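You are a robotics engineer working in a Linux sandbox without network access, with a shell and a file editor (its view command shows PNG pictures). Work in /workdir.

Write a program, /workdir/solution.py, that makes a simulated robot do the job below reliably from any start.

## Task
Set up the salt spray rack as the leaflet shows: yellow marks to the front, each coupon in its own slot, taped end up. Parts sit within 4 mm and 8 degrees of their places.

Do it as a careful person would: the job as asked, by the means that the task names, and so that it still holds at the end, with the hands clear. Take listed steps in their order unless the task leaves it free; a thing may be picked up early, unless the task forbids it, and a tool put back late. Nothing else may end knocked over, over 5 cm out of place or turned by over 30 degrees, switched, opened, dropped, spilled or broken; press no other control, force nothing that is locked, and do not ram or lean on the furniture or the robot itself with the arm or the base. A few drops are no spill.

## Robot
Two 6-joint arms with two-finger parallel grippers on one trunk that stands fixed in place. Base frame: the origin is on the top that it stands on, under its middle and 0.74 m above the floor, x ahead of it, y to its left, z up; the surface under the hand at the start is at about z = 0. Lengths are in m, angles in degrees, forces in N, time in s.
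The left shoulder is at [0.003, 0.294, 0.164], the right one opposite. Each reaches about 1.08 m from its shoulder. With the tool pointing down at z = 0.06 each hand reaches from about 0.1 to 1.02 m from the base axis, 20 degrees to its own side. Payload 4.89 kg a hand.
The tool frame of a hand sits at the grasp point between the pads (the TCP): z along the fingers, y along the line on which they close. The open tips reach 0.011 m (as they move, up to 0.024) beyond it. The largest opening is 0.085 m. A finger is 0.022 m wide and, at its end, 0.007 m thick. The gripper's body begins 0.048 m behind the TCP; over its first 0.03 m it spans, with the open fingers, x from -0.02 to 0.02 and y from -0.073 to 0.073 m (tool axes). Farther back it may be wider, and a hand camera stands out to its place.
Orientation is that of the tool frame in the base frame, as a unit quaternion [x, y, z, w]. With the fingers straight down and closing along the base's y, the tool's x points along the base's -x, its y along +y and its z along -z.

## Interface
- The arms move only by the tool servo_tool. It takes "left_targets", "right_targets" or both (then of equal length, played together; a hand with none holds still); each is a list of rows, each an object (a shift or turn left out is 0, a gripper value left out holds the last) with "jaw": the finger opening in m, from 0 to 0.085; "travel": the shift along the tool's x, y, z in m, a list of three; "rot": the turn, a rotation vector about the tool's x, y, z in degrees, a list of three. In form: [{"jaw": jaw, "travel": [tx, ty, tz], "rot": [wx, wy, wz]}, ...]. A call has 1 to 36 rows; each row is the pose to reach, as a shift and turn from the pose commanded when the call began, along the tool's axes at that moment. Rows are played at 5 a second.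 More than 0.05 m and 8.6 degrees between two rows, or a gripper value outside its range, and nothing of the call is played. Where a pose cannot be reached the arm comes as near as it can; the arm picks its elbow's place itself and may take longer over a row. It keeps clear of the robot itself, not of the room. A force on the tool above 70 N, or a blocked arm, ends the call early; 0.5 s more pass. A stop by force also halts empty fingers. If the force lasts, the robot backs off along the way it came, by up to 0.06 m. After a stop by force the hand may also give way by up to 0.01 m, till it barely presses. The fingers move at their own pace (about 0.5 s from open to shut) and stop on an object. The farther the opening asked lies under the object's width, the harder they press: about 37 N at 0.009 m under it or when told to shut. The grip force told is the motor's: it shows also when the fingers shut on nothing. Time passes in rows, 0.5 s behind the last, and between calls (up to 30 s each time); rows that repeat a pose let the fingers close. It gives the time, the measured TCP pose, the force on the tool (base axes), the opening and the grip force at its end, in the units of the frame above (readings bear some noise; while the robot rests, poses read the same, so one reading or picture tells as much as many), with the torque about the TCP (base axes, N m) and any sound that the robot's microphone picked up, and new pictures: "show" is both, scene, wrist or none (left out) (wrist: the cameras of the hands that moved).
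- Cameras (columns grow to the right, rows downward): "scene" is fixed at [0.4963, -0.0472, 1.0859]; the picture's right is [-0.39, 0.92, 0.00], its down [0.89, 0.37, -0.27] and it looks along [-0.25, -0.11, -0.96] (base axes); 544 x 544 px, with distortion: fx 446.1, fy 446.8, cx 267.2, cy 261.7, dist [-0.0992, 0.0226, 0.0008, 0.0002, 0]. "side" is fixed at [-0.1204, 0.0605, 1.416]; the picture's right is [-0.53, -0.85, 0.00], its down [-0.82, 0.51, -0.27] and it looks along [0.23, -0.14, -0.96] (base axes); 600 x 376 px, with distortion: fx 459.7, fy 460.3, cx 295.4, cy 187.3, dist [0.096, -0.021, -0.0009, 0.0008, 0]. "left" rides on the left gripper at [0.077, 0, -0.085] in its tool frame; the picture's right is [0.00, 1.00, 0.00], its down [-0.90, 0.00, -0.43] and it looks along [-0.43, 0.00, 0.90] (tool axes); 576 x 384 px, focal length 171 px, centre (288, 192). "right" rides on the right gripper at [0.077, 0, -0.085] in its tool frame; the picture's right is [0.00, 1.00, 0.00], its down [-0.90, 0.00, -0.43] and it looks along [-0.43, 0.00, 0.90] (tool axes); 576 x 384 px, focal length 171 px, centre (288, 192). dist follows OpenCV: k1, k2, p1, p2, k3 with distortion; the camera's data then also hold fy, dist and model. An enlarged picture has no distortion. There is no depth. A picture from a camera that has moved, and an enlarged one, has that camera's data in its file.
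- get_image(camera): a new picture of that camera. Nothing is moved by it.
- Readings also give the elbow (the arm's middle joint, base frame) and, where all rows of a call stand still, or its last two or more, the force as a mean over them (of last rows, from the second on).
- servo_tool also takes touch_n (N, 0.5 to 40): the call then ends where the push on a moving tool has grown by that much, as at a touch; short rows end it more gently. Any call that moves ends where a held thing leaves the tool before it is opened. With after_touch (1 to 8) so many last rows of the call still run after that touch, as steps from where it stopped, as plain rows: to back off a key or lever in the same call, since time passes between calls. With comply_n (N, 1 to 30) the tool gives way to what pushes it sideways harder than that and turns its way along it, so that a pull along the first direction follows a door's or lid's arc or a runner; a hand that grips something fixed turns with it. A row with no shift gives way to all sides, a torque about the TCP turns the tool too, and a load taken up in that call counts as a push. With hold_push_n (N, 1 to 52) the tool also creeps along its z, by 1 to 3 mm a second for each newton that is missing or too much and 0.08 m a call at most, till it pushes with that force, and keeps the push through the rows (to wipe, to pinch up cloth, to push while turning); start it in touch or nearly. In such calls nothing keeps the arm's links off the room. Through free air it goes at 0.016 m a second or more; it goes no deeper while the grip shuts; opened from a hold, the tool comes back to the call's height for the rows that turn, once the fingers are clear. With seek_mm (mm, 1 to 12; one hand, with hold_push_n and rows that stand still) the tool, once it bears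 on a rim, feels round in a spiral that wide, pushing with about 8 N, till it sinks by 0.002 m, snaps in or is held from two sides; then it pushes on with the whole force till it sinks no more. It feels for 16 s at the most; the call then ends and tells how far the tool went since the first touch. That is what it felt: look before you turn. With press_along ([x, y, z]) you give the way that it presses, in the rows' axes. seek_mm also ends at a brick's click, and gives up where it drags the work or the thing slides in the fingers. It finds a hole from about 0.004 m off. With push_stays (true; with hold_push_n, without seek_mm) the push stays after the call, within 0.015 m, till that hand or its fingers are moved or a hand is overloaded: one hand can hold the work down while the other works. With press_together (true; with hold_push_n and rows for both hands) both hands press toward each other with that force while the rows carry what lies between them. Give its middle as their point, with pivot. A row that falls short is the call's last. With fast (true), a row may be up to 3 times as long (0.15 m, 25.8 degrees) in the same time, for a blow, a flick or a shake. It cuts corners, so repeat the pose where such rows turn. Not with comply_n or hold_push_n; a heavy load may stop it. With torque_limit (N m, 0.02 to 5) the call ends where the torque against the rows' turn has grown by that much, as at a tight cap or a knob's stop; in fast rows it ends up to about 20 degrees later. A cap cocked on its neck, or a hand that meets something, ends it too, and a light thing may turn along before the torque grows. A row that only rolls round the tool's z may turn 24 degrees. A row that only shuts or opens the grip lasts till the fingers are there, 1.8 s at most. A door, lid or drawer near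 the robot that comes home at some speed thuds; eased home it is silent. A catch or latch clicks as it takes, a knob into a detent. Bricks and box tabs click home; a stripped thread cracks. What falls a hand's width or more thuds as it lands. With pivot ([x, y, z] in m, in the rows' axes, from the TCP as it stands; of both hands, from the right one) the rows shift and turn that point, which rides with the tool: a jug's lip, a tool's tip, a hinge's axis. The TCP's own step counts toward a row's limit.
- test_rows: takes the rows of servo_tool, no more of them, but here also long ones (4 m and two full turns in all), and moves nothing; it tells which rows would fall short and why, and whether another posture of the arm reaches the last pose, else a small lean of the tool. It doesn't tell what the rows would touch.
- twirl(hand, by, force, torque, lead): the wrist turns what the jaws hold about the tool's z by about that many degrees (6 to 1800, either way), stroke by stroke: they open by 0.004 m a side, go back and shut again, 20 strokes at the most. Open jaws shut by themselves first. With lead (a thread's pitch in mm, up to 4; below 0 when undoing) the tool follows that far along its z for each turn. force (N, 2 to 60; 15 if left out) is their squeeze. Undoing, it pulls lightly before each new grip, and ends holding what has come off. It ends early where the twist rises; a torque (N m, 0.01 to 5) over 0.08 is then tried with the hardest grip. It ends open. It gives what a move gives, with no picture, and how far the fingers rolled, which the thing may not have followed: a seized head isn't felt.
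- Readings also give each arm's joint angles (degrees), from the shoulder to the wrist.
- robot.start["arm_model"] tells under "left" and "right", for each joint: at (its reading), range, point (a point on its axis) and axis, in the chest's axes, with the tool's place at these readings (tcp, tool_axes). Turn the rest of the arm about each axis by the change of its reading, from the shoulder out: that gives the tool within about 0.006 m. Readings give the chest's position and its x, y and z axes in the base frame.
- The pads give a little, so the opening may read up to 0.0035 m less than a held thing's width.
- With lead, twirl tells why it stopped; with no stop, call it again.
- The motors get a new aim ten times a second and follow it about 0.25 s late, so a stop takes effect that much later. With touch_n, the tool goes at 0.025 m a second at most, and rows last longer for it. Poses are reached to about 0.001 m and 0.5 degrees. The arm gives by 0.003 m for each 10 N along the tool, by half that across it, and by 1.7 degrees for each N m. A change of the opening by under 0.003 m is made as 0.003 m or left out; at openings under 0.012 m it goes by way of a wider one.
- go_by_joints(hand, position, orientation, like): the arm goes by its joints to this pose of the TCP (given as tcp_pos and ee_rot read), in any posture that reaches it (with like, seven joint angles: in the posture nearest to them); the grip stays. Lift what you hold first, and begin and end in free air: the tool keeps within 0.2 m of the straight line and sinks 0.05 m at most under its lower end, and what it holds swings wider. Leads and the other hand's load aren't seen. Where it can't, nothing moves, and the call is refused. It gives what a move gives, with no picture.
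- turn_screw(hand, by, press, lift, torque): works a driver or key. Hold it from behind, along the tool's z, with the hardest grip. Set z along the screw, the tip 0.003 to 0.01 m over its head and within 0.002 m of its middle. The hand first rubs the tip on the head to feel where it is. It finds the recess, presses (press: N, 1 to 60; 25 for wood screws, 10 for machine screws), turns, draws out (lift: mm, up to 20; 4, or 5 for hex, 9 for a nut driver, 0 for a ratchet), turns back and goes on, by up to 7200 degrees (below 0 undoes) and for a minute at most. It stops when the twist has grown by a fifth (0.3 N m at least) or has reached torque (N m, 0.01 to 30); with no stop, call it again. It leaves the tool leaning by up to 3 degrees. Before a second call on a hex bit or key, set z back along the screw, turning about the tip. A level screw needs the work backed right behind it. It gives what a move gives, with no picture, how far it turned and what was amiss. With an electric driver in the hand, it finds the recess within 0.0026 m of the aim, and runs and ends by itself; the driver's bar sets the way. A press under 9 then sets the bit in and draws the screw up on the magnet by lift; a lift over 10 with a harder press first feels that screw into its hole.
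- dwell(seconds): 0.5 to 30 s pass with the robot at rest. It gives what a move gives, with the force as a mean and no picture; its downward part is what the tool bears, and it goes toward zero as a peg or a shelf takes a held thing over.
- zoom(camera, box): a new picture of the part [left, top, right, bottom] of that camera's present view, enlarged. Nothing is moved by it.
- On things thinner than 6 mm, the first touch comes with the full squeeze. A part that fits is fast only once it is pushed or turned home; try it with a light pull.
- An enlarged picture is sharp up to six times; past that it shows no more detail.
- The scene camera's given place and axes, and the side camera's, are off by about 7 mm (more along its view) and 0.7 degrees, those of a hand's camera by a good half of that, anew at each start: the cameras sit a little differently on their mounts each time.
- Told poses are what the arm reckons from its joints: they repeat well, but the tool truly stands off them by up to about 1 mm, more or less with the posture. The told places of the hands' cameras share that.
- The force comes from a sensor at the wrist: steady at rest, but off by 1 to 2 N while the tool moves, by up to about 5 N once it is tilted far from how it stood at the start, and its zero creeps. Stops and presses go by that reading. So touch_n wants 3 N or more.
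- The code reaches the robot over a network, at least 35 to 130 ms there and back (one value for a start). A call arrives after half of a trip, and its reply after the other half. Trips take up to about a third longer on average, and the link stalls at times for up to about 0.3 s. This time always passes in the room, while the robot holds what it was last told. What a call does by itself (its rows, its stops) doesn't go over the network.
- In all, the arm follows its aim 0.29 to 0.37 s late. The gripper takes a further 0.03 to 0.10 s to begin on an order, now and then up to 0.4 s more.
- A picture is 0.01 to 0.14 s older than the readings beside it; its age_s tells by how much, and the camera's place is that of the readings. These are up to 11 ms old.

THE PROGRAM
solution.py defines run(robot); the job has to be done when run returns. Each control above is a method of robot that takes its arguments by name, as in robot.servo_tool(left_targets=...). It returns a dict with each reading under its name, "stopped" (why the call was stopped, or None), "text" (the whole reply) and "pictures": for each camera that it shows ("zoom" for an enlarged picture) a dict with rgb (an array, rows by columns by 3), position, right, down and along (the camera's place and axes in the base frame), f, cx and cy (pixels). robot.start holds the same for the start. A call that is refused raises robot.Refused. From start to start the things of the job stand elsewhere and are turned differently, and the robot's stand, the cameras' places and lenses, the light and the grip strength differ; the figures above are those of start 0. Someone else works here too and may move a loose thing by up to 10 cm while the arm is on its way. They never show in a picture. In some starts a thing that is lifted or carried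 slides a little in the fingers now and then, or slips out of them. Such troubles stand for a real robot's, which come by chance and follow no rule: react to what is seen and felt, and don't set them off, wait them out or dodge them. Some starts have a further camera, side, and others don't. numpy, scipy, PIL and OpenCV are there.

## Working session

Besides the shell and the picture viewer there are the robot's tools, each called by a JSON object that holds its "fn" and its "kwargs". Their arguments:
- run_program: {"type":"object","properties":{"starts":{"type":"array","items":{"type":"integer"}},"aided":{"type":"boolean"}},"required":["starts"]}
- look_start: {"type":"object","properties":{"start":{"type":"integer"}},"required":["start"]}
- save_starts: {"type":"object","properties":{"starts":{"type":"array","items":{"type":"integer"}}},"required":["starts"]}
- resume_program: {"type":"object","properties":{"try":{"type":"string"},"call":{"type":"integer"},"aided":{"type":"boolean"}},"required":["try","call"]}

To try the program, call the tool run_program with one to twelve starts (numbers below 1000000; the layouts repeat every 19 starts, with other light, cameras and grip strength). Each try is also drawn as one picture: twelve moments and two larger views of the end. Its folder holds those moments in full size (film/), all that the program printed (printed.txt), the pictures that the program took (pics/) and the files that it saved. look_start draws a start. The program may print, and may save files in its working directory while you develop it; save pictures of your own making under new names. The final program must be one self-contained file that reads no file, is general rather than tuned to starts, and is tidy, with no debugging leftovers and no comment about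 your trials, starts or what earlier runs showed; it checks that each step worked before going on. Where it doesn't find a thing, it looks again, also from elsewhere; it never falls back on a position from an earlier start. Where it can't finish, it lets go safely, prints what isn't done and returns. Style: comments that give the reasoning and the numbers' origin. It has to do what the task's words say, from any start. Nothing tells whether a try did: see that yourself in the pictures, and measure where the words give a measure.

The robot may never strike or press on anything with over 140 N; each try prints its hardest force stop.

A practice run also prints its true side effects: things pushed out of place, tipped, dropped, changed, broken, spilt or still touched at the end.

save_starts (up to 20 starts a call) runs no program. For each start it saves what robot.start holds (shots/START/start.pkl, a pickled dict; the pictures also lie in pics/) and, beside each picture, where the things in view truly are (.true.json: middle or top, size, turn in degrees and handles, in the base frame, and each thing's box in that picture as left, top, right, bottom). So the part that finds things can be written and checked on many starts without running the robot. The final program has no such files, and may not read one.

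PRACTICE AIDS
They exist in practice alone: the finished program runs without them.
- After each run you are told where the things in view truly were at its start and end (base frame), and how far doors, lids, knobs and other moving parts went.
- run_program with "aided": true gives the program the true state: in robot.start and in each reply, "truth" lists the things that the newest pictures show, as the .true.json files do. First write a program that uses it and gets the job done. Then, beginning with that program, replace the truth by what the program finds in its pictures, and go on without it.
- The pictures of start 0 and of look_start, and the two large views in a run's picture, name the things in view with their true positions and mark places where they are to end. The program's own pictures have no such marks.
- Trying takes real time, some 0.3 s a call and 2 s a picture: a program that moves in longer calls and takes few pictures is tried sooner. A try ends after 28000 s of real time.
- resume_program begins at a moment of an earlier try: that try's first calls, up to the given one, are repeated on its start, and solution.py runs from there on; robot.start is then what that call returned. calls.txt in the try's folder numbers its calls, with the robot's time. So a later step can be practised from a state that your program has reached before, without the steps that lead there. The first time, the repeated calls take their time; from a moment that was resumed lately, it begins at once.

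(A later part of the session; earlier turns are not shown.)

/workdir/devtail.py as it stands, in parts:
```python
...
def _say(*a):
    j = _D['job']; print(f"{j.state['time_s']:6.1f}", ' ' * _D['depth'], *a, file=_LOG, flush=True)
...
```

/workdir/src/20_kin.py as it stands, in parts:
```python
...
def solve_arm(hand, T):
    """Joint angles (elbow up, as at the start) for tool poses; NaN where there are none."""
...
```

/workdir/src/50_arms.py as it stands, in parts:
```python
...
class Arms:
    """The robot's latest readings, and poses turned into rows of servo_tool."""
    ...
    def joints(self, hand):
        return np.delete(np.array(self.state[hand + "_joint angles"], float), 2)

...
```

```bash
cd /workdir && cat src/70_scene.py src/75_body.py src/80_planner.py
```

```text
# ------------------------------------------------------------------ what is where
# How far a thing may be from where it is thought to be: as it stood (about upright
# axes), after a fall (about its own) and between the pads (about the tool's).
AT_REST = slack((3, 3, 0.5), (1.5, 1.5, 3))
ANYHOW = slack((5, 5, 5), (8, 8, 8))
IN_JAWS = slack((6, 1, 8), (2, 6, 3))
# A score is the share of a thing's edges times that of its colours which the views bear out.
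# Close views give about 0.5 to 0.8 where it is and under 0.2 where it is not; far ones less.
LIKELY, SURE = 0.13, 0.3
MARKS = [PAINT_NAMES.index(paint) for paint in ("yellow", "tape", "cap")]


def offset(kind, A, B):
    """How far apart two poses of a thing are, for all that one can see: (m at its middle, degrees)."""
    far = norm(apply(A, kind.look.centre) - apply(B, kind.look.centre))
    if kind.round:
        return far, angle(A[:3, 2], B[:3, 2])
    return far, min(gap(A @ a, B)[1] for a in kind.alike)


def within(kind, A, B, far, turned):
    return bool(np.all(np.less(offset(kind, A, B), (far, turned))))


class Scene:
    """The things on the table, as the pictures have shown them."""

    def __init__(self):
        kinds = (LEAFLET, BASE, STAND, REST, COMB, COMB, FUNNEL, FUNNEL, COLLECTOR, COLLECTOR, *COUPONS)
        self.things = [Thing(kind) for kind in kinds]
        self.leaflet, self.base, self.stand, self.rest = self.things[:4]
        self.parts = self.things[4:]
        self.table = None
        self.rng = np.random.default_rng(0)

    def known(self, *but):
        return [t for t in self.things if t.known and t not in but]

    def lost(self):
        return [t for t in self.things if not t.known]

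    def hiding(self, thing):
        return [s.moved(t.T) for t in self.known(thing) for s in t.look.solids]

    def obstacles(self, *but):
        return [s for t in self.things if t.T is not None and t not in but for s in t.solids()]

    def put(self, thing, T):
        # A round thing's x axis is kept level, so that level grasps are among its turns.
        if thing.kind.round:
            T = frame(T[:3, 3], T[:3, 2], np.cross(UP, T[:3, 2]) if abs(T[2, 2]) < 0.98 else (1, 0, 0))
        thing.T, thing.known = T, True

    def match(self, thing, T, views, play, axes=None, reach=0.008):
        """The score and pose of the best fit near T, and how many edge points the views show."""
        hiding = self.hiding(thing)
        T = fit(thing.look, T, views, hiding, play if thing in self.parts else STANDING, axes, reach)
        shown, edges, colours = agreement(thing.look, T, views, hiding)
        return edges * colours * min(shown / 25, 1), T, shown

    def best(self, thing, starts, views, play, axes=None, reach=0.008):
        return max((self.match(thing, T, views, play, axes, reach) for T in starts), key=lambda m: m[0])[:2]

    def refit(self, thing, views, play=AT_REST):
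        """Brings a thing's pose up to date if the views bear it out; tells whether they do."""
        score, T, _ = self.match(thing, thing.T, views, play, pose(thing.middle()))
        # Less is asked of things that only shift on their foot, and that others hide in part.
        if score < (SURE if thing in self.parts and play is not STANDING else LIKELY):
            return False
        self.put(thing, T)
        return True

    def tell_ends(self, thing, views):
        """Turns a thing end for end, about any of its axes, if the views have its mark elsewhere.

        A mark counts for a pose where it is seen, and against it where it ought to be."""
        look, hiding = thing.look, self.hiding(thing)
        mark = np.isin(look.spot_paint, MARKS)

        def evidence(T):
            return sum(facing[mark] @ (suits[mark] - 0.3) for facing, suits in (colours(look, T, v, hiding) for v in views))

        axes = "xyz" if thing in self.parts else "z"
        turned = max((thing.T @ shift(*look.centre) @ turn(axis, 180) @ shift(*-look.centre) for axis in axes), key=evidence)
        if evidence(turned) > evidence(thing.T) + 0.5:
            self.put(thing, turned)

    def refit_held(self, thing, tool, view):
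        """The pose of a held thing, which may have slid down between the pads or swung; None if not seen."""
        down = unit(tool[2, 1] * tool[:3, 1] - UP)
        found = [(0, thing.T)]
        for swing in (0, -15, 15, -30, 30, -45, 45):
            if max(score for score, _ in found) < 0.45:
                swung = tool @ turn("y", swing) @ inv(tool) @ thing.T
                starts = [pose(slid * down) @ swung for slid in (0, 0.008, 0.016, 0.024, -0.008)]
                score, T = self.best(thing, starts, [view], IN_JAWS, tool)
                found.append((score * (1 - abs(swing) / 120), T))  # the wider the swing, the less likely
        score, T = max(found, key=lambda f: f[0])
        return T if score >= (LIKELY + SURE) / 2 else None

    def review(self, views, X):
        """Marks the things near the point X as lost that the views show not to be there."""
        near = [t for t in self.known() if norm(t.middle()[:2] - X[:2]) < 0.2 + t.look.size]
        for thing in near:
            score, T, shown = self.match(thing, thing.T, views, AT_REST, pose(thing.middle()))
            thing.known = shown < 50 or (score >= LIKELY and within(thing.kind, T, thing.T, 0.008, 10))

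    def find(self, thing, views, area, hints=(), tumbled=False):
        """Searches the views for a thing: colours and hints say roughly where it may be, edges settle it."""
        if not views:
            return False
        clues = [Clues(view, thing.look, self.known(thing), self.table) for view in views]
        found = [self.match(thing, T, views, ANYHOW) for T in hints]
        for upright in (True, False) if tumbled and thing in self.parts else (True,):
            starts = []
            for T in candidates(thing.look, clues, area, upright, self.rng):
                if len(starts) < 6 and not any(within(thing.kind, T, old, 0.008, 10) for old in starts):
                    starts.append(T)
            found += [self.match(thing, T, views, STANDING if upright else ANYHOW, reach=0.012) for T in starts]
        twins = [t.middle() for t in self.known(thing) if t.kind is thing.kind]
        found = [(score, T) for score, T, _ in found
                 if score >= LIKELY and all(norm(apply(T, thing.look.centre) - X) > 0.025 for X in twins)]
        if found:
            self.put(thing, max(found, key=lambda f: f[0])[1])
        return bool(found)

    def find_stand(self, views):
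        """Finds the stand. Till its coupons are made out, one is reckoned with in each holder, 5 mm too high."""
        self.stand.known = False
        if self.find(self.stand, views, self.table):
            for coupon, T in zip((t for t in self.lost() if t.kind in COUPONS), self.stand.T @ HOLDERS):
                coupon.T = shift(z=0.005) @ T

    def vacant_holders(self):
        return [T for T in self.stand.T @ HOLDERS if all(norm(t.T[:3, 3] - T[:3, 3]) > 0.01 for t in self.known())]

    def find_coupons(self, views):
        """Tells by their colours which of the missing coupons stands in which holder of the stand."""
        missing, spots = [t for t in self.lost() if t.kind in COUPONS], self.vacant_holders()
        if not missing or not spots:
            return
        hiding = [self.hiding(None) + [s.moved(beside) for beside in spots if beside is not T for s in COUPONS[0].solids]
                  for T in spots]
        suits = [[agreement(t.look, T, views, solids)[2] for T, solids in zip(spots, hiding)] for t in missing]
        pairs = [(missing[i], spots[j]) for i, j in zip(*linear_sum_assignment(suits, maximize=True))]
        before = [thing.T for thing, _ in pairs]
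        for thing, T in pairs:
            self.put(thing, T)
        for (thing, _), T in zip(pairs, before):
            if not self.refit(thing, views):
                thing.T, thing.known = T, False


# ------------------------------------------------------------------ getting about and looking
# An empty hand travels 20 mm above whatever stands loose (79 mm at most), so that it does
# not matter if something has been moved there. Until the leaflet is found it stays above that.
OVER_LOOSE, OVER_LEAFLET = 0.1, 0.29
# A load is carried low and slowly (m a row), so that it does not get far if it slips out.
TRAVEL_STEP, CARRY_STEP = 0.045, 0.022
# Postures with the hand high up, in which an arm can wait; at HOME it is over its own side.
PARKS = np.array([(q1, q2, q3, q2 + q3, 90, 0) for q1 in range(-120, 151, 15)
                  for q2, q3 in ((0, 50), (-20, 70), (-40, 90), (-20, 95), (15, 40))], float)
HOME = np.array([0.0, -20, 70, 50, 90, 0])


class Grip:
    """What a hand holds; T is the tool's pose in the thing's frame, as in a Grasp."""

    def __init__(self, hand, thing, width, T):
        self.hand, self.thing, self.width, self.T = hand, thing, width, T


def patch(X, reach):
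    """Points on a square of the table about X, at the height of things that lie on it."""
    return np.array([(X[0] + a, X[1] + b, 0.03) for a in (-reach, 0, reach) for b in (-reach, 0, reach)])


class Body(Arms):
    """The robot in its scene: it looks at things and finds its way round them."""

    def __init__(self, robot):
        super().__init__(robot)
        self.scene, self.grip = Scene(), None
        self.cameras = {hand: Camera(robot.start["pictures"][hand]) for hand in HANDS}
        self.busy = HANDS[0]  # the hand that travelled last

    def call(self, name, **arguments):
        reply = super().call(name, **arguments)
        if self.grip:
            self.grip.thing.T = self.tool(self.grip.hand) @ inv(self.grip.T)
            if "left the tool" in (reply.get("stopped") or ""):
                name = self.grip.thing.name
                self.lose()
                raise Trouble(f"the {name} has slipped out")
        return reply

    def lose(self):
        """Opens the hand and takes its part to be somewhere on the table below."""
        grip, self.grip = self.grip, None
        grip.thing.T = shift(z=-apply(grip.thing.T, grip.thing.look.corners)[:, 2].min()) @ grip.thing.T
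        self.set_jaw(grip.hand, grip.width + PLAY)

    def holds(self, hand):
        return self.grip is not None and self.grip.hand == hand

    def floor(self, hand):
        return 0 if self.holds(hand) else OVER_LEAFLET if self.scene.leaflet.T is None else OVER_LOOSE

    def space(self, hand, alone=False):
        """The room that an arm has now; `alone` leaves the other arm out."""
        thing = load = None
        if self.holds(hand):
            thing = self.grip.thing
            load = np.column_stack([apply(inv(self.grip.T), thing.kind.spheres[:, :3]), thing.kind.spheres[:, 3]])
        solids = self.scene.obstacles(thing)
        return Space(hand, self.jaw(hand), solids, self.scene.table, swing(hand, self.joints(hand), solids),
                     None if alone else self.joints(other(hand)), load)

    def swings(self, move=None):
        """How far each arm can swing now, or once a move has been made."""
        postures, solids = {hand: self.joints(hand) for hand in HANDS}, self.scene.obstacles(move and move.thing)
        if move:
            postures[move.hand] = solve_arm(move.hand, move.put)[0]
            solids += [s.moved(move.place.rest()) for s in move.thing.kind.solids]
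        return {hand: swing(hand, postures[hand], solids) for hand in HANDS}

    def drive(self, hand, q):
        """Moves an arm into a posture; tells whether there was a way. It halts at each corner, not to cut it."""
        legs = self.space(hand).route(self.joints(hand), q, self.floor(hand))
        for leg in legs or []:
            self.follow(hand, skeleton(hand, stretch(leg, 0.004))[0], CARRY_STEP if self.holds(hand) else TRAVEL_STEP,
                        rest=2 * (leg is legs[-1]))
        return bool(legs)

    def make_room(self, hand, poses):
        """Parks the other arm high up, where it is out of this one's way through the poses."""
        idle = other(hand)
        Q = np.vstack([self.joints(hand), solve_arm(hand, poses)])
        Q = stretch(Q[~np.isnan(Q[:, 0])], 0.08)

        def room(q):
            return Space(hand, OPEN, [], self.scene.table, neighbour=q).gaps(Q)[:, 2]

        wanted = np.minimum(room(None), 0.03) - 0.005
        now = self.joints(idle)
        if np.all(room(now) >= wanted) and self.tool(idle)[2, 3] > 0.33:
            return True
        parks = PARKS + [0, 0, 0, 0, 0, now[5]]
        parks = parks[self.space(idle).roomy(parks, OVER_LEAFLET)]
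        parks = sorted(parks, key=lambda q: (max(np.max(wanted - room(q)), 0), norm((q - now) * SWEEP)))
        return any(self.drive(idle, q) for q in parks[:3])

    def travel(self, hand, T, then=()):
        """Takes a hand to the pose T, with room for the poses that come `then`; tells whether it got there."""
        q = solve_arm(hand, T)[0]
        if np.isnan(q).any():
            return False
        self.busy = hand
        for turn_home in ((), (hand, other(hand), hand)):  # if the arms bar each other, both draw back first
            for arm in turn_home:
                self.drive(arm, HOME + [0, 0, 0, 0, 0, self.joints(arm)[5]])
            if self.make_room(hand, [T, *then]) and self.drive(hand, q):
                return True
        return False

    def look(self, hand, points=None, margin=0.015):
        """A view through the hand's camera, enlarged to the points if any are given."""
        camera, tool = self.cameras[hand], self.tool(hand)
        part = camera.part(None if points is None else apply(inv(tool @ MOUNT), points), margin)
        picture = self.call("zoom", camera=hand, box=part)["pictures"]["zoom"]
        if tool[2, 3] > OVER_LEAFLET:
            camera.balance(picture)
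        robot = (arm_solids(hand, self.joints(hand), [], 0.01)[:-1] + MAST
                 + arm_solids(other(hand), self.joints(other(hand)), hand_spheres(OPEN), 0.01)
                 + [Solid(tool @ shift(*s[:3]), (0, 0, 0), s[3], True) for s in hand_spheres(self.jaw(hand))[:-3]])
        return View(picture, camera, tool, robot)

    def around(self, points, distance, count, hands=HANDS, slopes=(45, 58, 72), subject=None, margin=0.015):
        """Up to `count` views of the points from `distance` away, from sides that are open and differ.

        The sides are drawn anew each time, so that a second look shows something new."""
        rng, X = self.scene.rng, (points.min(0) + points.max(0)) / 2
        a, e = (np.radians(v).ravel() for v in np.meshgrid(np.arange(0, 360, 30) + rng.uniform(0, 30), slopes))
        sights = np.column_stack([np.cos(a) * np.cos(e), np.sin(a) * np.cos(e), -np.sin(e)])
        near = [s for s in self.scene.hiding(subject) + MAST + list(FOOT.values()) if s.distance(X) < distance]
        hidden = np.array([np.any([s.blocks(X - distance * d, points) for s in near] + [[False] * len(points)], 0).mean()
                           for d in sights])
        # The points are put 15 degrees above the picture's middle, clear of the fingers.
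        tools = np.array([frame(X - distance * d, d, np.cross(d, UP)) @ turn("z", roll) @ turn("x", -15) @ inv(MOUNT)
                          for d in sights for roll in (0, 90, 180, 270)])
        sights, cost = np.repeat(sights, 4, 0), np.repeat(5 * hidden, 4) + 1 + tools[:, 2, 2]
        Q = {hand: solve_arm(hand, tools) for hand in hands}
        costs = {hand: np.where(self.space(hand, alone=True).roomy(Q[hand], self.floor(hand)), cost, np.inf) for hand in hands}
        views = []
        for _ in range(count + 2):
            total = {h: costs[h] + np.nan_to_num(norm((Q[h] - self.joints(h)) * SWEEP)) + (h != self.busy) for h in hands}
            hand = min(hands, key=lambda h: total[h].min())
            i = total[hand].argmin()
            if len(views) == count or np.isinf(total[hand][i]):
                break
            if self.jaw(hand) < 0.05:
                self.set_jaw(hand, 0.06)
            if self.travel(hand, tools[i]):
                views.append(self.look(hand, points, margin))
            for h in hands:
                costs[h] += 3 * np.exp(-(angle(sights, sights[i]) / (0.7 * (90 - np.mean(slopes)) + 12)) ** 2)
        return views

    def panorama(self, hand):
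        """Views all round, as far as there is room to roll the hand where it is."""
        views = []
        for roll in (-135, -45, 45, 135)[::1 if self.joints(hand)[5] < 0 else -1]:
            Q = stretch([self.joints(hand), np.append(self.joints(hand)[:5], roll)], 0.004)
            if self.space(hand).free(Q, Q[:1], 0, 0):
                self.follow(hand, skeleton(hand, Q)[0], TRAVEL_STEP, rest=2)
                views.append(self.look(hand))
        return views

    def sweep(self):
        """Views of the whole table from high up, each patch from two sides."""
        near, far, right, left = self.scene.table
        views = []
        for hand, side in (("left", 1), ("right", -1)):
            for x, y, count in ((0.3, 0, 1), (0.7, 0, 1), (0.7, 1, 2), (0.3, 1, 2)):
                X = near + x * (far - near), (right + left) / 2 + side * y * (left - right) / 3
                views += self.around(patch(X, 0.19), 0.5, count, [hand], (62, 72, 82))
        return views


# ------------------------------------------------------------------ choosing how to move a part
LIFT = 0.04  # parts and fingers are drawn out this far; the deepest seat is 27 mm
Move = namedtuple("Move", "cost thing hand grasp pick put place")


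def way_out(T):
    """A part that stands is drawn out along its own axis, any other straight up."""
    return T[:3, 2] if T[2, 2] > 0.85 else UP


class Place:
    """A part is let in `depth` deep to the pose T, and comes to rest at `settled`.

    Both are in the frame of `holder`: a thing, the part in another place, or None for the robot's."""

    def __init__(self, kind, holder, T, depth=0.0, settled=None):
        self.kind, self.holder, self.depth, self.part = kind, holder, depth, None
        self.T, self.settled = T, T if settled is None else settled

    def under(self):
        return self.holder.part if isinstance(self.holder, Place) else self.holder

    def ready(self):
        return self.holder is None or (self.under() is not None and self.under().known)

    def filled(self):
        return self.part is not None and self.part.known

    def goal(self):
        return self.T if self.holder is None else self.under().T @ self.T

    def rest(self):
        return self.goal() @ inv(self.T) @ self.settled


class Planner:
    """Chooses hand and grasp for a part in the scene as it is now; `failed` counts tries that went wrong."""

    def __init__(self, body, thing, failed, swings=None):
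        self.body, self.scene, self.thing, self.failed = body, body.scene, thing, failed
        self.solids, self.swings, self.memory = self.scene.obstacles(thing), swings or body.swings(), {}

    def ways(self, hand, grasp, T):
        """The tool poses for a grasp of the part at T, one for each turn that leaves the part the same,
        with their postures and what their lean and their lack of room cost."""
        key = hand, grasp, T.tobytes()
        if key not in self.memory:
            tools = T @ self.thing.kind.alike @ grasp.T
            room = np.where(tools[:, 2, 2] < -0.25, FAR, -1)  # the hand leans by 75 degrees at most
            shares = (0, 0.2, 0.5, 1)
            back = tools[:, None] @ np.array([shift(z=-k * LIFT) for k in shares])
            out = np.array([pose(k * LIFT * way_out(T)) for k in shares]) @ tools[:, None]
            for paths, jaw in ((back, grasp.width + PLAY), (out, grasp.width)):
                ok = room > 0
                if ok.any():
                    space = Space(hand, jaw, self.solids, self.scene.table, self.swings[hand])
                    room[ok] = np.minimum(room[ok], space.room(paths[ok]))
            ok = room > 0.0012
            tools, room = tools[ok], room[ok]
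            cost = 3 * np.maximum(1 - room / 0.004, 0) + np.maximum(1 - room / 0.012, 0) + 2 * (1 + tools[:, 2, 2])
            self.memory[key] = tools, solve_arm(hand, tools), cost
        return self.memory[key]

    def vacant(self, place):
        """Whether the part's way into a place is free of other parts."""
        G = place.goal()
        P, r = carried(np.array([pose(k * LIFT * way_out(G)) @ G for k in (0, 0.5, 1)]), self.thing.kind.spheres)
        return clearance(self.scene.obstacles(self.thing, place.under(), *self.scene.things[:4]), P, r).min() > -0.001

    def move(self, T, place):
        """The cheapest way to take the part from the pose T to a place, or None."""
        best = None
        for grasp in self.thing.kind.grasps if self.vacant(place) else ():
            if best and grasp.cost + 0.5 >= best.cost:
                break
            for hand in HANDS:
                picks, q1, cost1 = self.ways(hand, grasp, T)
                if not len(picks):
                    continue
                puts, q2, cost2 = self.ways(hand, grasp, place.goal())
                if not len(puts):
                    continue
                cost = (grasp.cost + self.failed[self.thing, hand, grasp] + 0.5 * self.failed[self.thing, hand] + cost2 + 0.5 * norm((q1[:, None] - q2) * SWEEP)
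                        + (cost1 + 0.2 * norm((q1 - self.body.joints(hand)) * SWEEP))[:, None])
                i, j = np.unravel_index(cost.argmin(), cost.shape)
                if not best or cost[i, j] < best.cost:
                    best = Move(cost[i, j], self.thing, hand, grasp, picks[i], puts[j], place)
        return best

    def stops(self):
        """Places where the part can be put down and taken anew: holders of the stand, free spots of the table."""
        scene, kind, X = self.scene, self.thing.kind, self.thing.middle()
        if kind in COUPONS and scene.stand.known:
            for T in sorted(scene.vacant_holders(), key=lambda T: norm(T[:3, 3] - X)):
                yield Place(kind, scene.stand, inv(scene.stand.T) @ T, HOLDER_DEPTH)
        near, far, right, left = scene.table
        P = np.stack(np.meshgrid(np.arange(near + 0.12, far - 0.1, 0.02), np.arange(right + 0.1, left - 0.1, 0.02), 0.02), -1)
        P = P.reshape(-1, 3)
        room = np.min([s.distance(P) for s in self.solids + [s.moved(np.eye(4), 0.05) for s in (*MAST, *FOOT.values())]], 0)
        merit = np.where(room > kind.look.size + 0.015, np.minimum(room, 0.13) - 0.1 * norm(P - X), -np.inf)
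        for _ in range(4):
            spot = P[merit.argmax()]
            if np.isinf(merit.max()):
                return
            merit[norm(P - spot) < 0.15] = -np.inf
            for T in kind.rests:
                centred = shift(*-apply(T, kind.look.centre)[:2]) @ T
                for yaw in (0,) if kind.round and T[2, 2] > 0.9 else range(0, 360, 45):
                    yield Place(kind, None, flat(*spot[:2], yaw) @ centred)

    def direct(self, T, places):
        return cheapest(self.move(T, place) for place in places)

    def detour(self, places, later=None):
        """The move to a stop from which this planner, or a `later` one, gets the part on to one of the places."""
        found = []
        for stop in self.stops():
            first = self.move(self.thing.T, stop)
            onward = first and (later or self).direct(stop.goal(), places)
            if onward:
                found.append(first._replace(cost=first.cost + onward.cost))
            if len(found) == 6:
                break
        return cheapest(found)


def cheapest(moves):
    return min(filter(None, moves), key=lambda move: move.cost, default=None)
```

```bash
cd /workdir && cat devtail.py fake.py mk.sh see.py dbg1.py ed.py
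```

```text
# ======================= development only: logging and injected mishaps =======================
import pickle as _pk, time as _tm, traceback as _tb, os as _os
np.set_printoptions(precision=1, suppress=True, linewidth=200)
_D = dict(job=None, depth=0, truth={}, pics=[], t0=_tm.time())
_LOG = open(_os.environ.get('DEVLOG', 'log.txt'), 'w')
def _say(*a):
    j = _D['job']; print(f"{j.state['time_s']:6.1f}", ' ' * _D['depth'], *a, file=_LOG, flush=True)
def _kn(n):
    for k in [c.name for c in COUPONS]:
        if n.startswith(k + ' '): return k
    return [k for k in ('stand', 'comb', 'collector', 'rest', 'funnel', 'base', 'leaflet') if k in n][0]
def _err(t):
    if t.T is None: return 'none'
    s = f"{np.round(t.middle() * 1e3).astype(int).tolist()} tilt {angle(t.T[:3, 2], UP):.0f} yaw {yaw_of(t.T):.0f}"
    c = _D['truth'].get(t.name)
    if c:
        x = min(c, key=lambda x: norm(np.array(x['centre']) - t.middle()))
        s += f" ERR {(t.middle() - x['centre']) * 1e3} true tilt {x['tilt']} yaw {x['yaw']:.0f}"
    return s
def _wrap(cls, name, before=None, after=None):
    f = getattr(cls, name)
    def g(self, *a, **k):
        if before: _say(name, before(self, *a, **k)); _D['depth'] += 1
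        t = _tm.process_time()
        try: r = f(self, *a, **k)
        finally:
            if before: _D['depth'] -= 1
        if after:
            s = after(self, r, *a, **k)
            if s: _say(name, '->', s, f'[{_tm.process_time() - t:.0f}s]' if _tm.process_time() - t > 2 else '')
        return r
    setattr(cls, name, g)
_call = Arms.call
def _call2(self, name, **k):
    r = _call(self, name, **k); _D['n'] = _D.get('n', 0) + 1
    if r.get('truth'):
        tr = {}
        for x in r['truth']: tr.setdefault(_kn(x['name']), []).append(x)
        _D['truth'] = tr
    if r.get('stopped') and 'as was asked' not in r['stopped']: _say('STOP', r['stopped'], f"call {_D['n']}")
    if 'heard' in r.get('text', ''): _say('HEARD', r['text'].split('heard')[1][:30].split('\n')[0])
    return r
Arms.call = _call2
_look = Body.look
def _look2(self, hand, *a, **k):
    v = _look(self, hand, *a, **k); v.id = len(_D['pics'])
    p = {n: x for n, x in self.state['pictures']['zoom'].items()}
    if 'rgb' in p and p['rgb'].size > 100: p['jpg'] = cv2.imencode('.jpg', p.pop('rgb'), [1, 97, cv2.IMWRITE_JPEG_SAMPLING_FACTOR, cv2.IMWRITE_JPEG_SAMPLING_FACTOR_444])[1]
    c = self.cameras[hand]
    _D['pics'].append(dict(hand=hand, T=self.tool(hand), w=self.jaw(hand), q={h: self.joints(h) for h in HANDS}, pic=p, truth=_D['truth'], call=_D['n'],
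                           cam=(c.error, c.gain), things=[(t.T, t.known) for t in self.scene.things], table=self.scene.table))
    return v
Body.look = _look2
_ids = lambda V: str([getattr(v, 'id', -1) for v in V])
_match = Scene.match
def _match2(self, *a, **k):
    r = _match(self, *a, **k); _D['score'] = r[0]; _D['best'] = max(_D.get('best', 0), r[0]); return r
Scene.match = _match2
def _best():
    b = _D.get('best', 0); _D['best'] = 0; return f'{b:.2f}'
def _cams(j): return ' '.join(f"{h} {np.r_[c.error[:3, 3] * 1e3, rotvec(c.error)]}" for h, c in j.cameras.items())
_wrap(Job, 'survey', lambda s: '', lambda s, r: f"table {s.scene.table.round(3).tolist()} {_cams(s)}\n" + '\n'.join(f'          {t.name} {t.known} {_err(t)}' for t in s.scene.things))
_wrap(Job, 'search', lambda s, t: f"{t.name} call {_D['n']}", lambda s, r, t: f'{r} {_err(t)}')
_wrap(Job, 'inspect', lambda s, t: t.name, lambda s, r, t: f'{r} {_err(t)}')
_wrap(Job, 'pick', lambda s, m: f"{m.thing.name} {m.hand} cost {m.cost:.1f} g{m.thing.kind.grasps.index(m.grasp)} w{m.grasp.width * 1e3:.0f} lean {angle(m.pick[:3, 2], -UP):.0f}/{angle(m.put[:3, 2], -UP):.0f} {'' if m.place in s.places else 'DETOUR'} call {_D['n']}", lambda s, r, m: '' if r else 'REPLAN')
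_wrap(Job, 'put', lambda s, p: f"{p.kind.name} {'' if p in s.places else 'ASIDE'} call {_D['n']}", lambda s, r, p: 'filled' if p.filled() else 'NOT FILLED' if p in s.places else '')
_wrap(Job, 'recover', lambda s: f"call {_D['n']}")
_wrap(Job, 'check', lambda s: '', lambda s, r: f'{r} lost {[t.name for t in s.scene.lost()]}')
_wrap(Planner, 'detour', None, lambda s, r, *p: f'{s.thing.name} {r and round(r.cost, 1)}')
_wrap(Body, 'drive', None, lambda s, r, h, q: '' if r else f'NO ROUTE {h} {s.joints(h)} {q}')
_wrap(Scene, 'find', None, lambda s, r, t, V, *a, **k: f'{t.name} {r} {_best()} {_ids(V)} {_err(t) if r else ""}')
_wrap(Scene, 'refit', None, lambda s, r, t, V, *a, **k: f"{t.name} {'ok' if r else 'FAILED'} {_D['score']:.2f} {_ids(V)} {_err(t)}" + _best()[:0])
_review = Scene.review
def _review2(self, V, X):
    k = self.known(); _review(self, V, X); _best()
    g = [t.name for t in k if not t.known]
    if g: _say('GONE', g, _ids(V))
Scene.review = _review2
_held = Scene.refit_held
def _held2(self, t, tool, v):
    _best(); T0 = t.T; T = _held(self, t, tool, v)
    if T is None: _say('held NOT SEEN', _best(), _ids([v])); return T
    t.T = T; d = (t.middle() - apply(T0, t.look.centre)) @ tool[:3, :3] * 1e3
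    _say('held', _best(), _ids([v]), 'SLID' if norm(d) > 3 else '', d, rotvec(inv(tool) @ T @ inv(T0) @ tool), _err(t).partition('ERR')[2]); return T
Scene.refit_held = _held2
_judge = Job.judge
def _judge2(self, t, V):
    T = t.T; r = _judge(self, t, V)
    near = [p for p in self.places if p.kind is t.kind and p.ready() and norm(p.rest()[:3, 3] - T[:3, 3]) < .02]
    if near: _say('judge', r, (apply(T, t.look.centre) - apply(near[0].rest(), t.look.centre)) * 1e3, f'{offset(t.kind, T, near[0].rest())[1]:.1f}')
    return r
Job.judge = _judge2
_line = Arms.line
def _line2(self, hand, T, step=.03, rest=0, touch=None):
    r = _line(self, hand, T, step, rest, touch)
    if touch and (r or step < .003): _say('TOUCH' if step > .003 else 'insert', r, 'short by', f'{norm(self.tool(hand)[:3, 3] - T[:3, 3]) * 1e3:.1f}', f"call {_D['n']}")
    return r
Arms.line = _line2
_init = Trouble.__init__
def _init2(self, m): _init(self, m); _say('TROUBLE', m)
Trouble.__init__ = _init2

def run(robot):
    j = _D['job'] = Job(robot); _D['n'] = 0
    if 'inject' in globals(): inject(j)
    try: j.run()
    except Exception: _tb.print_exc(limit=-4); _say(_tb.format_exc())
    _say('END', f"calls {_D['n']} pics {len(_D['pics'])} cpu {_tm.process_time():.0f} real {_tm.time() - _D['t0']:.0f}")
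    if 'DEVLOG' not in _os.environ: _pk.dump(_D['pics'], open('log.pkl', 'wb'))
# a kinematic stand-in for the robot with perfect sight, to check plans without the simulator
from dev import *
import sys,time,os
def go(arg):
    i,seed=arg;G={'__name__':'x'};os.environ['DEVLOG']=f'/workdir/v/fake{i}_{seed}.txt'
    exec(compile(open('solution.py').read(),'solution.py','exec'),G);globals().update({k:v for k,v in G.items() if k not in('start','truth','__name__')})
    class Fake:
        class Refused(Exception): pass
        def __init__(s,i):
            s.start=start(i);s.st={k:v for k,v in s.start.items() if k not in('pictures','truth')};s.width=None
        def servo_tool(s,**k):
            for h in HANDS:
                if h+'_targets' in k:
                    rows=k[h+'_targets'];assert len(rows)<=36
                    T0=pose(s.st[h+'_tcp_pos'],Rotation.from_quat(s.st[h+'_ee_rot']).as_matrix());last=np.eye(4)
                    for r in rows:
                        D=small([*r.get('travel',(0,0,0)),*np.radians(r.get('rot',(0,0,0)))]);g=gap(last,D);assert g[0]<=.05 and g[1]<=8.6,g;last=D
                        if 'jaw' in r: s.st[h+'_gripper_width']=s.width if s.width and r['jaw']<s.width else r['jaw']
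                    T=T0@last;s.st[h+'_tcp_pos']=T[:3,3];s.st[h+'_ee_rot']=Rotation.from_matrix(T[:3,:3]).as_quat();q=solve_arm(h,T)[0]
                    if np.isnan(q).any():
                        lo,hi=G['Q_LOW'].copy(),G['Q_HIGH'].copy();G['Q_LOW']-=4;G['Q_HIGH']+=4;q=solve_arm(h,T)[0];G['Q_LOW'][:]=lo;G['Q_HIGH'][:]=hi;assert not np.isnan(q).any()
                    s.st[h+'_joint angles']=np.insert(q,2,0);s.st['time_s']+=.5+len(rows)*.2
            return dict(s.st,stopped=None)
        def dwell(s,**k): return dict(s.st,stopped=None)
    f=Fake(i);tr=truth(i);COLOURS=[k.name for k in COUPONS];W=[(G['_kn'](t['name']),flat(*t['centre'][:2],t['yaw'],t['foot_top_z'][0])) for t in tr]
    cs=[T for n,T in W if n in COLOURS]
    if not any(n=='stand' for n,T in W): W.append(('stand',flat(*np.mean([T[:2,3] for T in cs],0),yaw_of(cs[0]))))
    rest=[T for n,T in W if n=='rest'];tab=TABLES[i]
    class V: robot=[]
    def look(s,*a,**k): G['_D']['pics'].append(0);v=V();v.robot=[];return v
    Body.look=look;G['table_extent']=lambda v:tab;G['calibrate']=lambda *a:None
    Scene.match=lambda s,t,T,*a,**k:(G['_D'].update(score=.7) or .7,T,100);Scene.tell_ends=lambda *a:None;Scene.refit_held=lambda s,t,*a:t.T
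    def find(s,t,*a,**k):
        if t.T is not None and (t.name not in COLOURS or abs(t.T[2,3]-.009)>1e-4): s.put(t,t.T);return True
        for n,T in W:
            if n==t.name and all(not o.known or norm(o.T[:3,3]-T[:3,3])>.001 for o in s.things): s.put(t,T);return True
        return False
    Scene.find=find;Scene.find_coupons=lambda s,v:[find(s,t) for t in s.lost()]
    pk=Job.pick
    def pick(s,m):
        f.width=m.grasp.width
        return pk(s,m)
    Job.pick=pick;ln=Arms.line
    def line(s,h,T,step=.03,rest=0,touch=None):
        if step==.002: ln(s,h,pose(.007*unit(s.tool(h)[:3,3]-T[:3,3]))@T);return True
        return ln(s,h,T,step,rest,touch)
    Arms.line=line
    if seed: SCRAMBLE(G,seed)
    t=time.time();out=[];G['print']=lambda *a,**k:print(*a,**k) if 'file' in k else out.append(' '.join(map(str,a)))
    G['run'](f);L=open(os.environ['DEVLOG']).read().split('\n')
    picks=' '.join(f"{w[2][:4]}:{w[3][0]}{w[5]}"+('F' if w[7]=='w4' else '')+('D' if 'DETOUR' in w else '') for w in map(str.split,L) if len(w)>6 and w[1]=='pick')
    print(i,seed,f"{time.time()-t:.0f}s {f.st['time_s']:.0f}",picks,[o for o in out if 'set up' not in o],'NOROUTE'*any('NO ROUTE' in l for l in L),flush=True)
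TABLES=pickle.load(open('tables.pkl','rb'))
def SCRAMBLE(G,seed):
    # after the survey, lays one part down somewhere at random near its way to the rack
    Job=G['Job'];adv=Job.advance;rng=np.random.default_rng(seed);which=rng.integers(12);st={'n':0}
    def advance(s,places):
        if sum(p.filled() for p in s.places)==which and not st['n']:
            st['n']=1;t=[t for t in s.scene.known(*[p.part for p in s.places]) if t.kind is places[0].kind][0];a,b=t.middle(),places[0].goal()[:3,3]
            rests=t.kind.rests+([pose((0,0,.026))@turn('x',180)] if t.kind is COMB else [])
            for _ in range(500):
                X=a+rng.uniform()*(b-a)+rng.normal(0,.04,3);R=rests[rng.integers(len(rests))];T=flat(*X[:2],rng.uniform(0,360))@R
                P=apply(T,t.look.spot)
                if min(x.distance(P).min() for x in s.scene.obstacles(t)+MAST+list(FOOT.values()))>.001 and P[:,0].max()<s.scene.table[1] and P[:,0].min()>s.scene.table[0]: s.scene.put(t,T);G['_say']('SCRAMBLED',t.name,T.round(2).tolist());break
        return adv(s,places)
    Job.advance=advance
if __name__=='__main__':
    from multiprocessing import Pool
    args=[tuple(map(int,(a+':0').split(':')[:2])) for a in sys.argv[1:]]
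    with Pool(2,maxtasksperchild=1) as p: p.map(go,args,1)
#!/bin/bash
# mk.sh [extra files]: builds solution.py
cd /workdir && cat src/*.py "$@" > solution.py && python3 -c "import ast;ast.parse(open('solution.py').read())" && wc -l solution.py
# see.py run id id ...: draws logged views with the things as the program had them at the next view
from vd import *
def load(r): return pickle.load(open(f'/workdir/runs/{r}/log.pkl','rb'))
def view(l):
    p=dict(l['pic'],rgb=rgb(l));c=Camera(p);c.error,c.gain=l['cam'];return mkview(l,{l['hand']:c})
def scene(l):
    S=Scene();S.table=l['table']
    for t,(T,k) in zip(S.things,l['things']): t.T,t.known=T,k
    return S
if __name__=='__main__':
    L=load(sys.argv[1]);ims=[]
    for a in sys.argv[2:]:
        i=int(a.rstrip('r'));v=view(L[i]);S=scene(L[i])
        im=draw(v,[] if a.endswith('r') else [(t.look,t.T) for t in S.things if t.T is not None],S.hiding(None));cv2.putText(im,a,(5,20),0,.7,(255,255,255),2);ims.append(im)
    mont(ims,'v/a.png',min(3,len(ims)))
# dump the state at NO ROUTE
_drive0 = Body.drive
def _drive3(self, h, q):
    r = _drive0(self, h, q)
    if not r:
        _D.setdefault('nr', []).append(dict(h=h, q=q, J={a: self.joints(a) for a in HANDS}, jaw=self.jaw(h), things=[(t.T, t.known) for t in self.scene.things], table=self.scene.table, grip=self.grip is not None))
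        _pk.dump(_D['nr'], open(_os.environ['DEVLOG'] + '.nr', 'wb'))
    return r
Body.drive = _drive3
PATIENCE = 4
def sub(f,a,b,n=1):
    s=open('/workdir/src/'+f).read();assert s.count(a)>=1,(f,a);assert n==0 or s.count(a)==n,(f,a,s.count(a));open('/workdir/src/'+f,'w').write(s.replace(a,b))
def cut(f,a,b,new):
    s=open('/workdir/src/'+f).read();i=s.index(a);j=s.index(b,i) if b else len(s);open('/workdir/src/'+f,'w').write(s[:i]+new+s[j:])
```

```bash
cd /workdir && export OMP_NUM_THREADS=1 && ./mk.sh devtail.py && grep -n "Traceback" -A12 v/fake*_0.txt | head -40; time python3 fake.py 6 0 1 3 2>&1 | tail -20
```

```text
2057 solution.py
v/fake17_0.txt:151: 465.1  Traceback (most recent call last):
v/fake17_0.txt-152-  File "solution.py", line 2054, in run
v/fake17_0.txt-153-    try: j.run()
v/fake17_0.txt-154-         ~~~~~^^
v/fake17_0.txt-155-  File "solution.py", line 1927, in run
v/fake17_0.txt-156-    done = self.work()
v/fake17_0.txt-157-  File "solution.py", line 1918, in work
v/fake17_0.txt-158-    return self.check()
v/fake17_0.txt-159-           ~~~~~~~~~~^^
v/fake17_0.txt-160-  File "solution.py", line 1973, in g
v/fake17_0.txt-161-    try: r = f(self, *a, **k)
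v/fake17_0.txt-162-             ~^^^^^^^^^^^^^^^
v/fake17_0.txt-163-  File "solution.py", line 1899, in check
0 0 8s 430 comb:r1.7 comb:r2.2 red:r0.5 purp:r0.7 blac:r0.7 nick:r0.8 gree:r0.6 bras:r0.6 coll:l0.4 coll:r0.9 funn:l0.3 funn:l2.0 [] 
6 0 13s 467 comb:l1.8 comb:l2.3 red:l0.7 purp:r0.9 blac:r1.0 nick:r1.2 gree:r0.7 bras:r0.9 coll:r0.5 coll:r1.1 funn:r0.5 funn:l1.3 [] 
1 0 8s 460 comb:r1.6 comb:l1.8 red:l0.8 purp:l1.2 nick:l1.1 blac:l1.2 gree:r0.8 bras:l1.0 coll:r0.4 coll:l0.8 funn:r0.4 funn:l1.0 [] 
3 0 13s 439 comb:r1.6 comb:r2.0 red:r0.4 purp:r0.7 nick:l1.1 blac:l1.3 gree:r0.7 bras:r0.7 coll:r0.2 coll:r0.6 funn:r0.2 funn:l0.5 [] NOROUTE
real	0m26.235s
user	0m43.058s
sys	0m0.335s
```

```bash
cd /workdir && export OMP_NUM_THREADS=1 && tail -45 v/fake17_0.txt | cut -c1-170; grep -n "NO ROUTE" v/fake3_0.txt
```

```text
    done = self.work()
  File "solution.py", line 1918, in work
    return self.check()
           ~~~~~~~~~~^^
  File "solution.py", line 1973, in g
    try: r = f(self, *a, **k)
             ~^^^^^^^^^^^^^^^
  File "solution.py", line 1899, in check
    views = self.around(np.vstack([p.part.points() for p in self.places]), 0.36, 4, subject=scene.base)
  File "solution.py", line 1425, in around
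    if self.travel(hand, tools[i]):
       ~~~~~~~~~~~^^^^^^^^^^^^^^^^
  File "solution.py", line 1384, in travel
    if self.make_room(hand, [T, *then]) and self.drive(hand, q):
       ~~~~~~~~~~~~~~^^^^^^^^^^^^^^^^^^
  File "solution.py", line 1373, in make_room
    return any(self.drive(idle, q) for q in parks[:3])
  File "solution.py", line 1373, in <genexpr>
    return any(self.drive(idle, q) for q in parks[:3])
               ~~~~~~~~~~^^^^^^^^^
  File "solution.py", line 2061, in _drive3
    r = _drive0(self, h, q)
  File "solution.py", line 1973, in g
    try: r = f(self, *a, **k)
             ~^^^^^^^^^^^^^^^
  File "solution.py", line 1353, in drive
    self.follow(hand, skeleton(hand, stretch(leg, 0.004))[0], CARRY_STEP if self.holds(hand) else TRAVEL_STEP,
    ~~~~~~~~~~~^^^^^^^^^^^^^^^^^^^^^^^^^^^^^^^^^^^^^^^^^^^^^^^^^^^^^^^^^^^^^^^^^^^^^^^^^^^^^^^^^^^^^^^^^^^^^^^
                rest=2 * (leg is legs[-1]))
                ^^^^^^^^^^^^^^^^^^^^^^^^^^^
  File "solution.py", line 613, in follow
    stopped = self.call("servo_tool", **{hand + "_targets": rows}, **options)["stopped"]
              ~~~~~~~~~^^^^^^^^^^^^^^^^^^^^^^^^^^^^^^^^^^^^^^^^^^^^^^^^^^^^^^
  File "solution.py", line 1310, in call
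    reply = super().call(name, **arguments)
  File "solution.py", line 1983, in _call2
    r = _call(self, name, **k); _D['n'] = _D.get('n', 0) + 1
  File "solution.py", line 576, in call
    reply = getattr(self.robot, name)(**arguments)
  File "/workdir/fake.py", line 21, in servo_tool
    lo,hi=G['Q_LOW'].copy(),G['Q_HIGH'].copy();G['Q_LOW']-=4;G['Q_HIGH']+=4;q=solve_arm(h,T)[0];G['Q_LOW'][:]=lo;G['Q_HIGH'][:]=hi;assert not np.isnan(q).any()
                                                                                                                                          ^^^^^^^^^^^^^^^^^^^^^
AssertionError

 465.1  END calls 231 pics 138 cpu 14 real 14
2:  76.1   drive -> NO ROUTE right [ 49.7  27.   85.  123.3  63.7 114.3] [ 76.7  45.5  46.6  96.5 111.1  77.8] 
3:  85.5   drive -> NO ROUTE right [  0.  -20.   70.   50.   90.  114.3] [ 76.7  45.5  46.6  96.5 111.1  77.8] 
132: 394.6   drive -> NO ROUTE right [  58.6   22.2   88.1  110.3   90.  -136.4] [ 135.     0.    50.    50.    90.  -136.4] [3s]
133: 394.6   drive -> NO ROUTE right [  58.6   22.2   88.1  110.3   90.  -136.4] [ 150.    15.    40.    55.    90.  -136.4] [3s]
```

```bash
cd /workdir && export OMP_NUM_THREADS=1 && cat > dbg2.py <<'E'
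_follow0 = Arms.follow
def _follow3(self, hand, poses, *a, **k):
    Q = solve_arm(hand, np.asarray(poses))
    if np.isnan(Q).any():
        i = np.flatnonzero(np.isnan(Q[:, 0])); _say('NOIK', hand, len(i), len(Q), self.joints(hand), Q[max(i[0]-1,0)], Q[min(i[-1]+1,len(Q)-1)], Q[-1])
    return _follow0(self, hand, poses, *a, **k)
Arms.follow = _follow3
E
./mk.sh devtail.py dbg2.py && time python3 fake.py $(seq 0 18) 2>&1 | cut -c1-230 | tail -40; grep -H NOIK v/fake*_0.txt | cut -c1-250
```

```text
2064 solution.py
1 0 8s 460 comb:r1.6 comb:l1.8 red:l0.8 purp:l1.2 nick:l1.1 blac:l1.2 gree:r0.8 bras:l1.0 coll:r0.4 coll:l0.8 funn:r0.4 funn:l1.0 [] 
0 0 8s 430 comb:r1.7 comb:r2.2 red:r0.5 purp:r0.7 blac:r0.7 nick:r0.8 gree:r0.6 bras:r0.6 coll:l0.4 coll:r0.9 funn:l0.3 funn:l2.0 [] 
3 0 12s 439 comb:r1.6 comb:r2.0 red:r0.4 purp:r0.7 nick:l1.1 blac:l1.3 gree:r0.7 bras:r0.7 coll:r0.2 coll:r0.6 funn:r0.2 funn:l0.5 [] NOROUTE
2 0 14s 489 comb:r2.1 comb:l3.3 red:r0.5 purp:r0.6 nick:r0.7 blac:r5.8F bras:r0.4 gree:r0.5 coll:r0.3 coll:r1.0 funn:l0.4 funn:r0.8 [] NOROUTE
4 0 9s 458 comb:l1.7 comb:r2.0 red:r0.6 purp:l1.0 nick:l0.8 blac:l0.9 bras:l0.7 gree:r0.7 coll:r0.2 coll:r0.3 funn:r0.3 funn:l1.4 [] 
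5 0 8s 418 comb:l1.9 comb:l3.7 red:r0.5 purp:r0.7 blac:r0.9 nick:r0.9 gree:r0.6 bras:r0.6 coll:r0.7 coll:r1.8 funn:r0.2 funn:l0.3 [] 
7 0 9s 439 comb:l1.5 comb:l1.7 red:l0.6 purp:l0.7 blac:r0.7 nick:r0.9 gree:r0.6 bras:r0.7 coll:l0.5 coll:l0.9 funn:l0.5 funn:r1.1 [] 
6 0 13s 467 comb:l1.8 comb:l2.3 red:l0.7 purp:r0.9 blac:r1.0 nick:r1.2 gree:r0.7 bras:r0.9 coll:r0.5 coll:r1.1 funn:r0.5 funn:l1.3 [] 
8 0 8s 480 comb:l1.7 comb:r1.8 red:r0.4 purp:r0.7 nick:l0.9 blac:l1.5 gree:r0.5 bras:r0.7 coll:r0.2 coll:r0.4 funn:r0.4 funn:l0.9 [] NOROUTE
9 0 9s 421 comb:l1.5 comb:l2.0 red:r1.0 purp:r1.9 nick:r0.9 blac:l7.4 gree:r0.6 bras:r0.8 coll:r0.3 coll:r2.7 funn:r0.4 funn:r0.5 [] 
10 0 8s 438 comb:l1.6 comb:l3.1 red:l0.6 purp:l0.9 nick:l0.8 blac:l0.9 bras:l0.7 gree:r0.8 coll:r0.4 coll:r0.7 funn:r0.3 funn:r0.4 [] 
11 0 7s 423 comb:l1.5 comb:r2.3 red:r0.5 purp:r0.7 blac:r0.7 nick:r0.9 gree:r0.6 bras:l0.7 coll:l0.3 coll:l1.4 funn:l0.2 funn:r0.5 [] 
12 0 15s 428 comb:l1.5 comb:l1.7 red:l0.5 purp:r0.7 blac:r0.8 nick:r1.0 gree:r0.6 bras:r0.7 coll:l0.7 coll:l1.2 funn:l0.3 funn:r0.9 [] NOROUTE
13 0 16s 488 comb:l1.6 comb:l1.7 red:r0.7 purp:l1.2 nick:l1.0 blac:l1.0 bras:l0.8 gree:r0.8 coll:l0.4 coll:l0.8 funn:l0.3 funn:r0.6 [] NOROUTE
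14 0 12s 565 comb:r1.7 comb:l2.0 purp:r1.1 red:r1.3 nick:r6.5F blac:r8.0F gree:r0.4 bras:r1.1 coll:r0.4 coll:l0.9 funn:r0.7 funn:l1.1 [] 
15 0 11s 456 comb:l1.6 comb:l1.9 red:l0.6 purp:r0.8 blac:r1.0 nick:l1.1 gree:r0.7 bras:r0.8 coll:r1.2 coll:r2.4 funn:r0.3 funn:r0.5 [] 
16 0 10s 459 comb:l1.5 comb:l1.8 red:r0.5 purp:r0.6 nick:r1.7 blac:r5.4F bras:r0.5 gree:r0.5 coll:r0.3 coll:r2.9 funn:r0.4 funn:r0.9 [] 
Traceback (most recent call last):
  File "solution.py", line 1310, in call
    reply = super().call(name, **arguments)
  File "solution.py", line 1983, in _call2
    r = _call(self, name, **k); _D['n'] = _D.get('n', 0) + 1
  File "solution.py", line 576, in call
    reply = getattr(self.robot, name)(**arguments)
  File "/workdir/fake.py", line 21, in servo_tool
    lo,hi=G['Q_LOW'].copy(),G['Q_HIGH'].copy();G['Q_LOW']-=4;G['Q_HIGH']+=4;q=solve_arm(h,T)[0];G['Q_LOW'][:]=lo;G['Q_HIGH'][:]=hi;assert not np.isnan(q).any()
                                                                                                                                          ^^^^^^^^^^^^^^^^^^^^^
AssertionError
17 0 14s 465 comb:r2.2 comb:l6.0 purp:l1.9 blac:l8.4D red:r3.7 blac:r6.5F nick:r8.8F gree:r0.5 bras:r6.5F coll:r0.5 coll:r1.1 funn:r0.3 funn:r0.3 [] 
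18 0 8s 451 comb:l1.6 comb:l1.7 red:l0.6 purp:r0.8 nick:l1.1 blac:l1.4 gree:r0.7 bras:l0.8 coll:r0.5 coll:l0.9 funn:r0.3 funn:r0.5 [] 
v/fake17_0.txt: 465.1   NOIK left 58 211 [ 90.  -38.2  86.   47.7  90.   30.5] [133.4 -39.5  88.9  49.4  90.   30.5] [nan nan nan nan nan nan] [nan nan nan nan nan nan]
real	1m45.518s
user	3m27.005s
sys	0m1.590s
```

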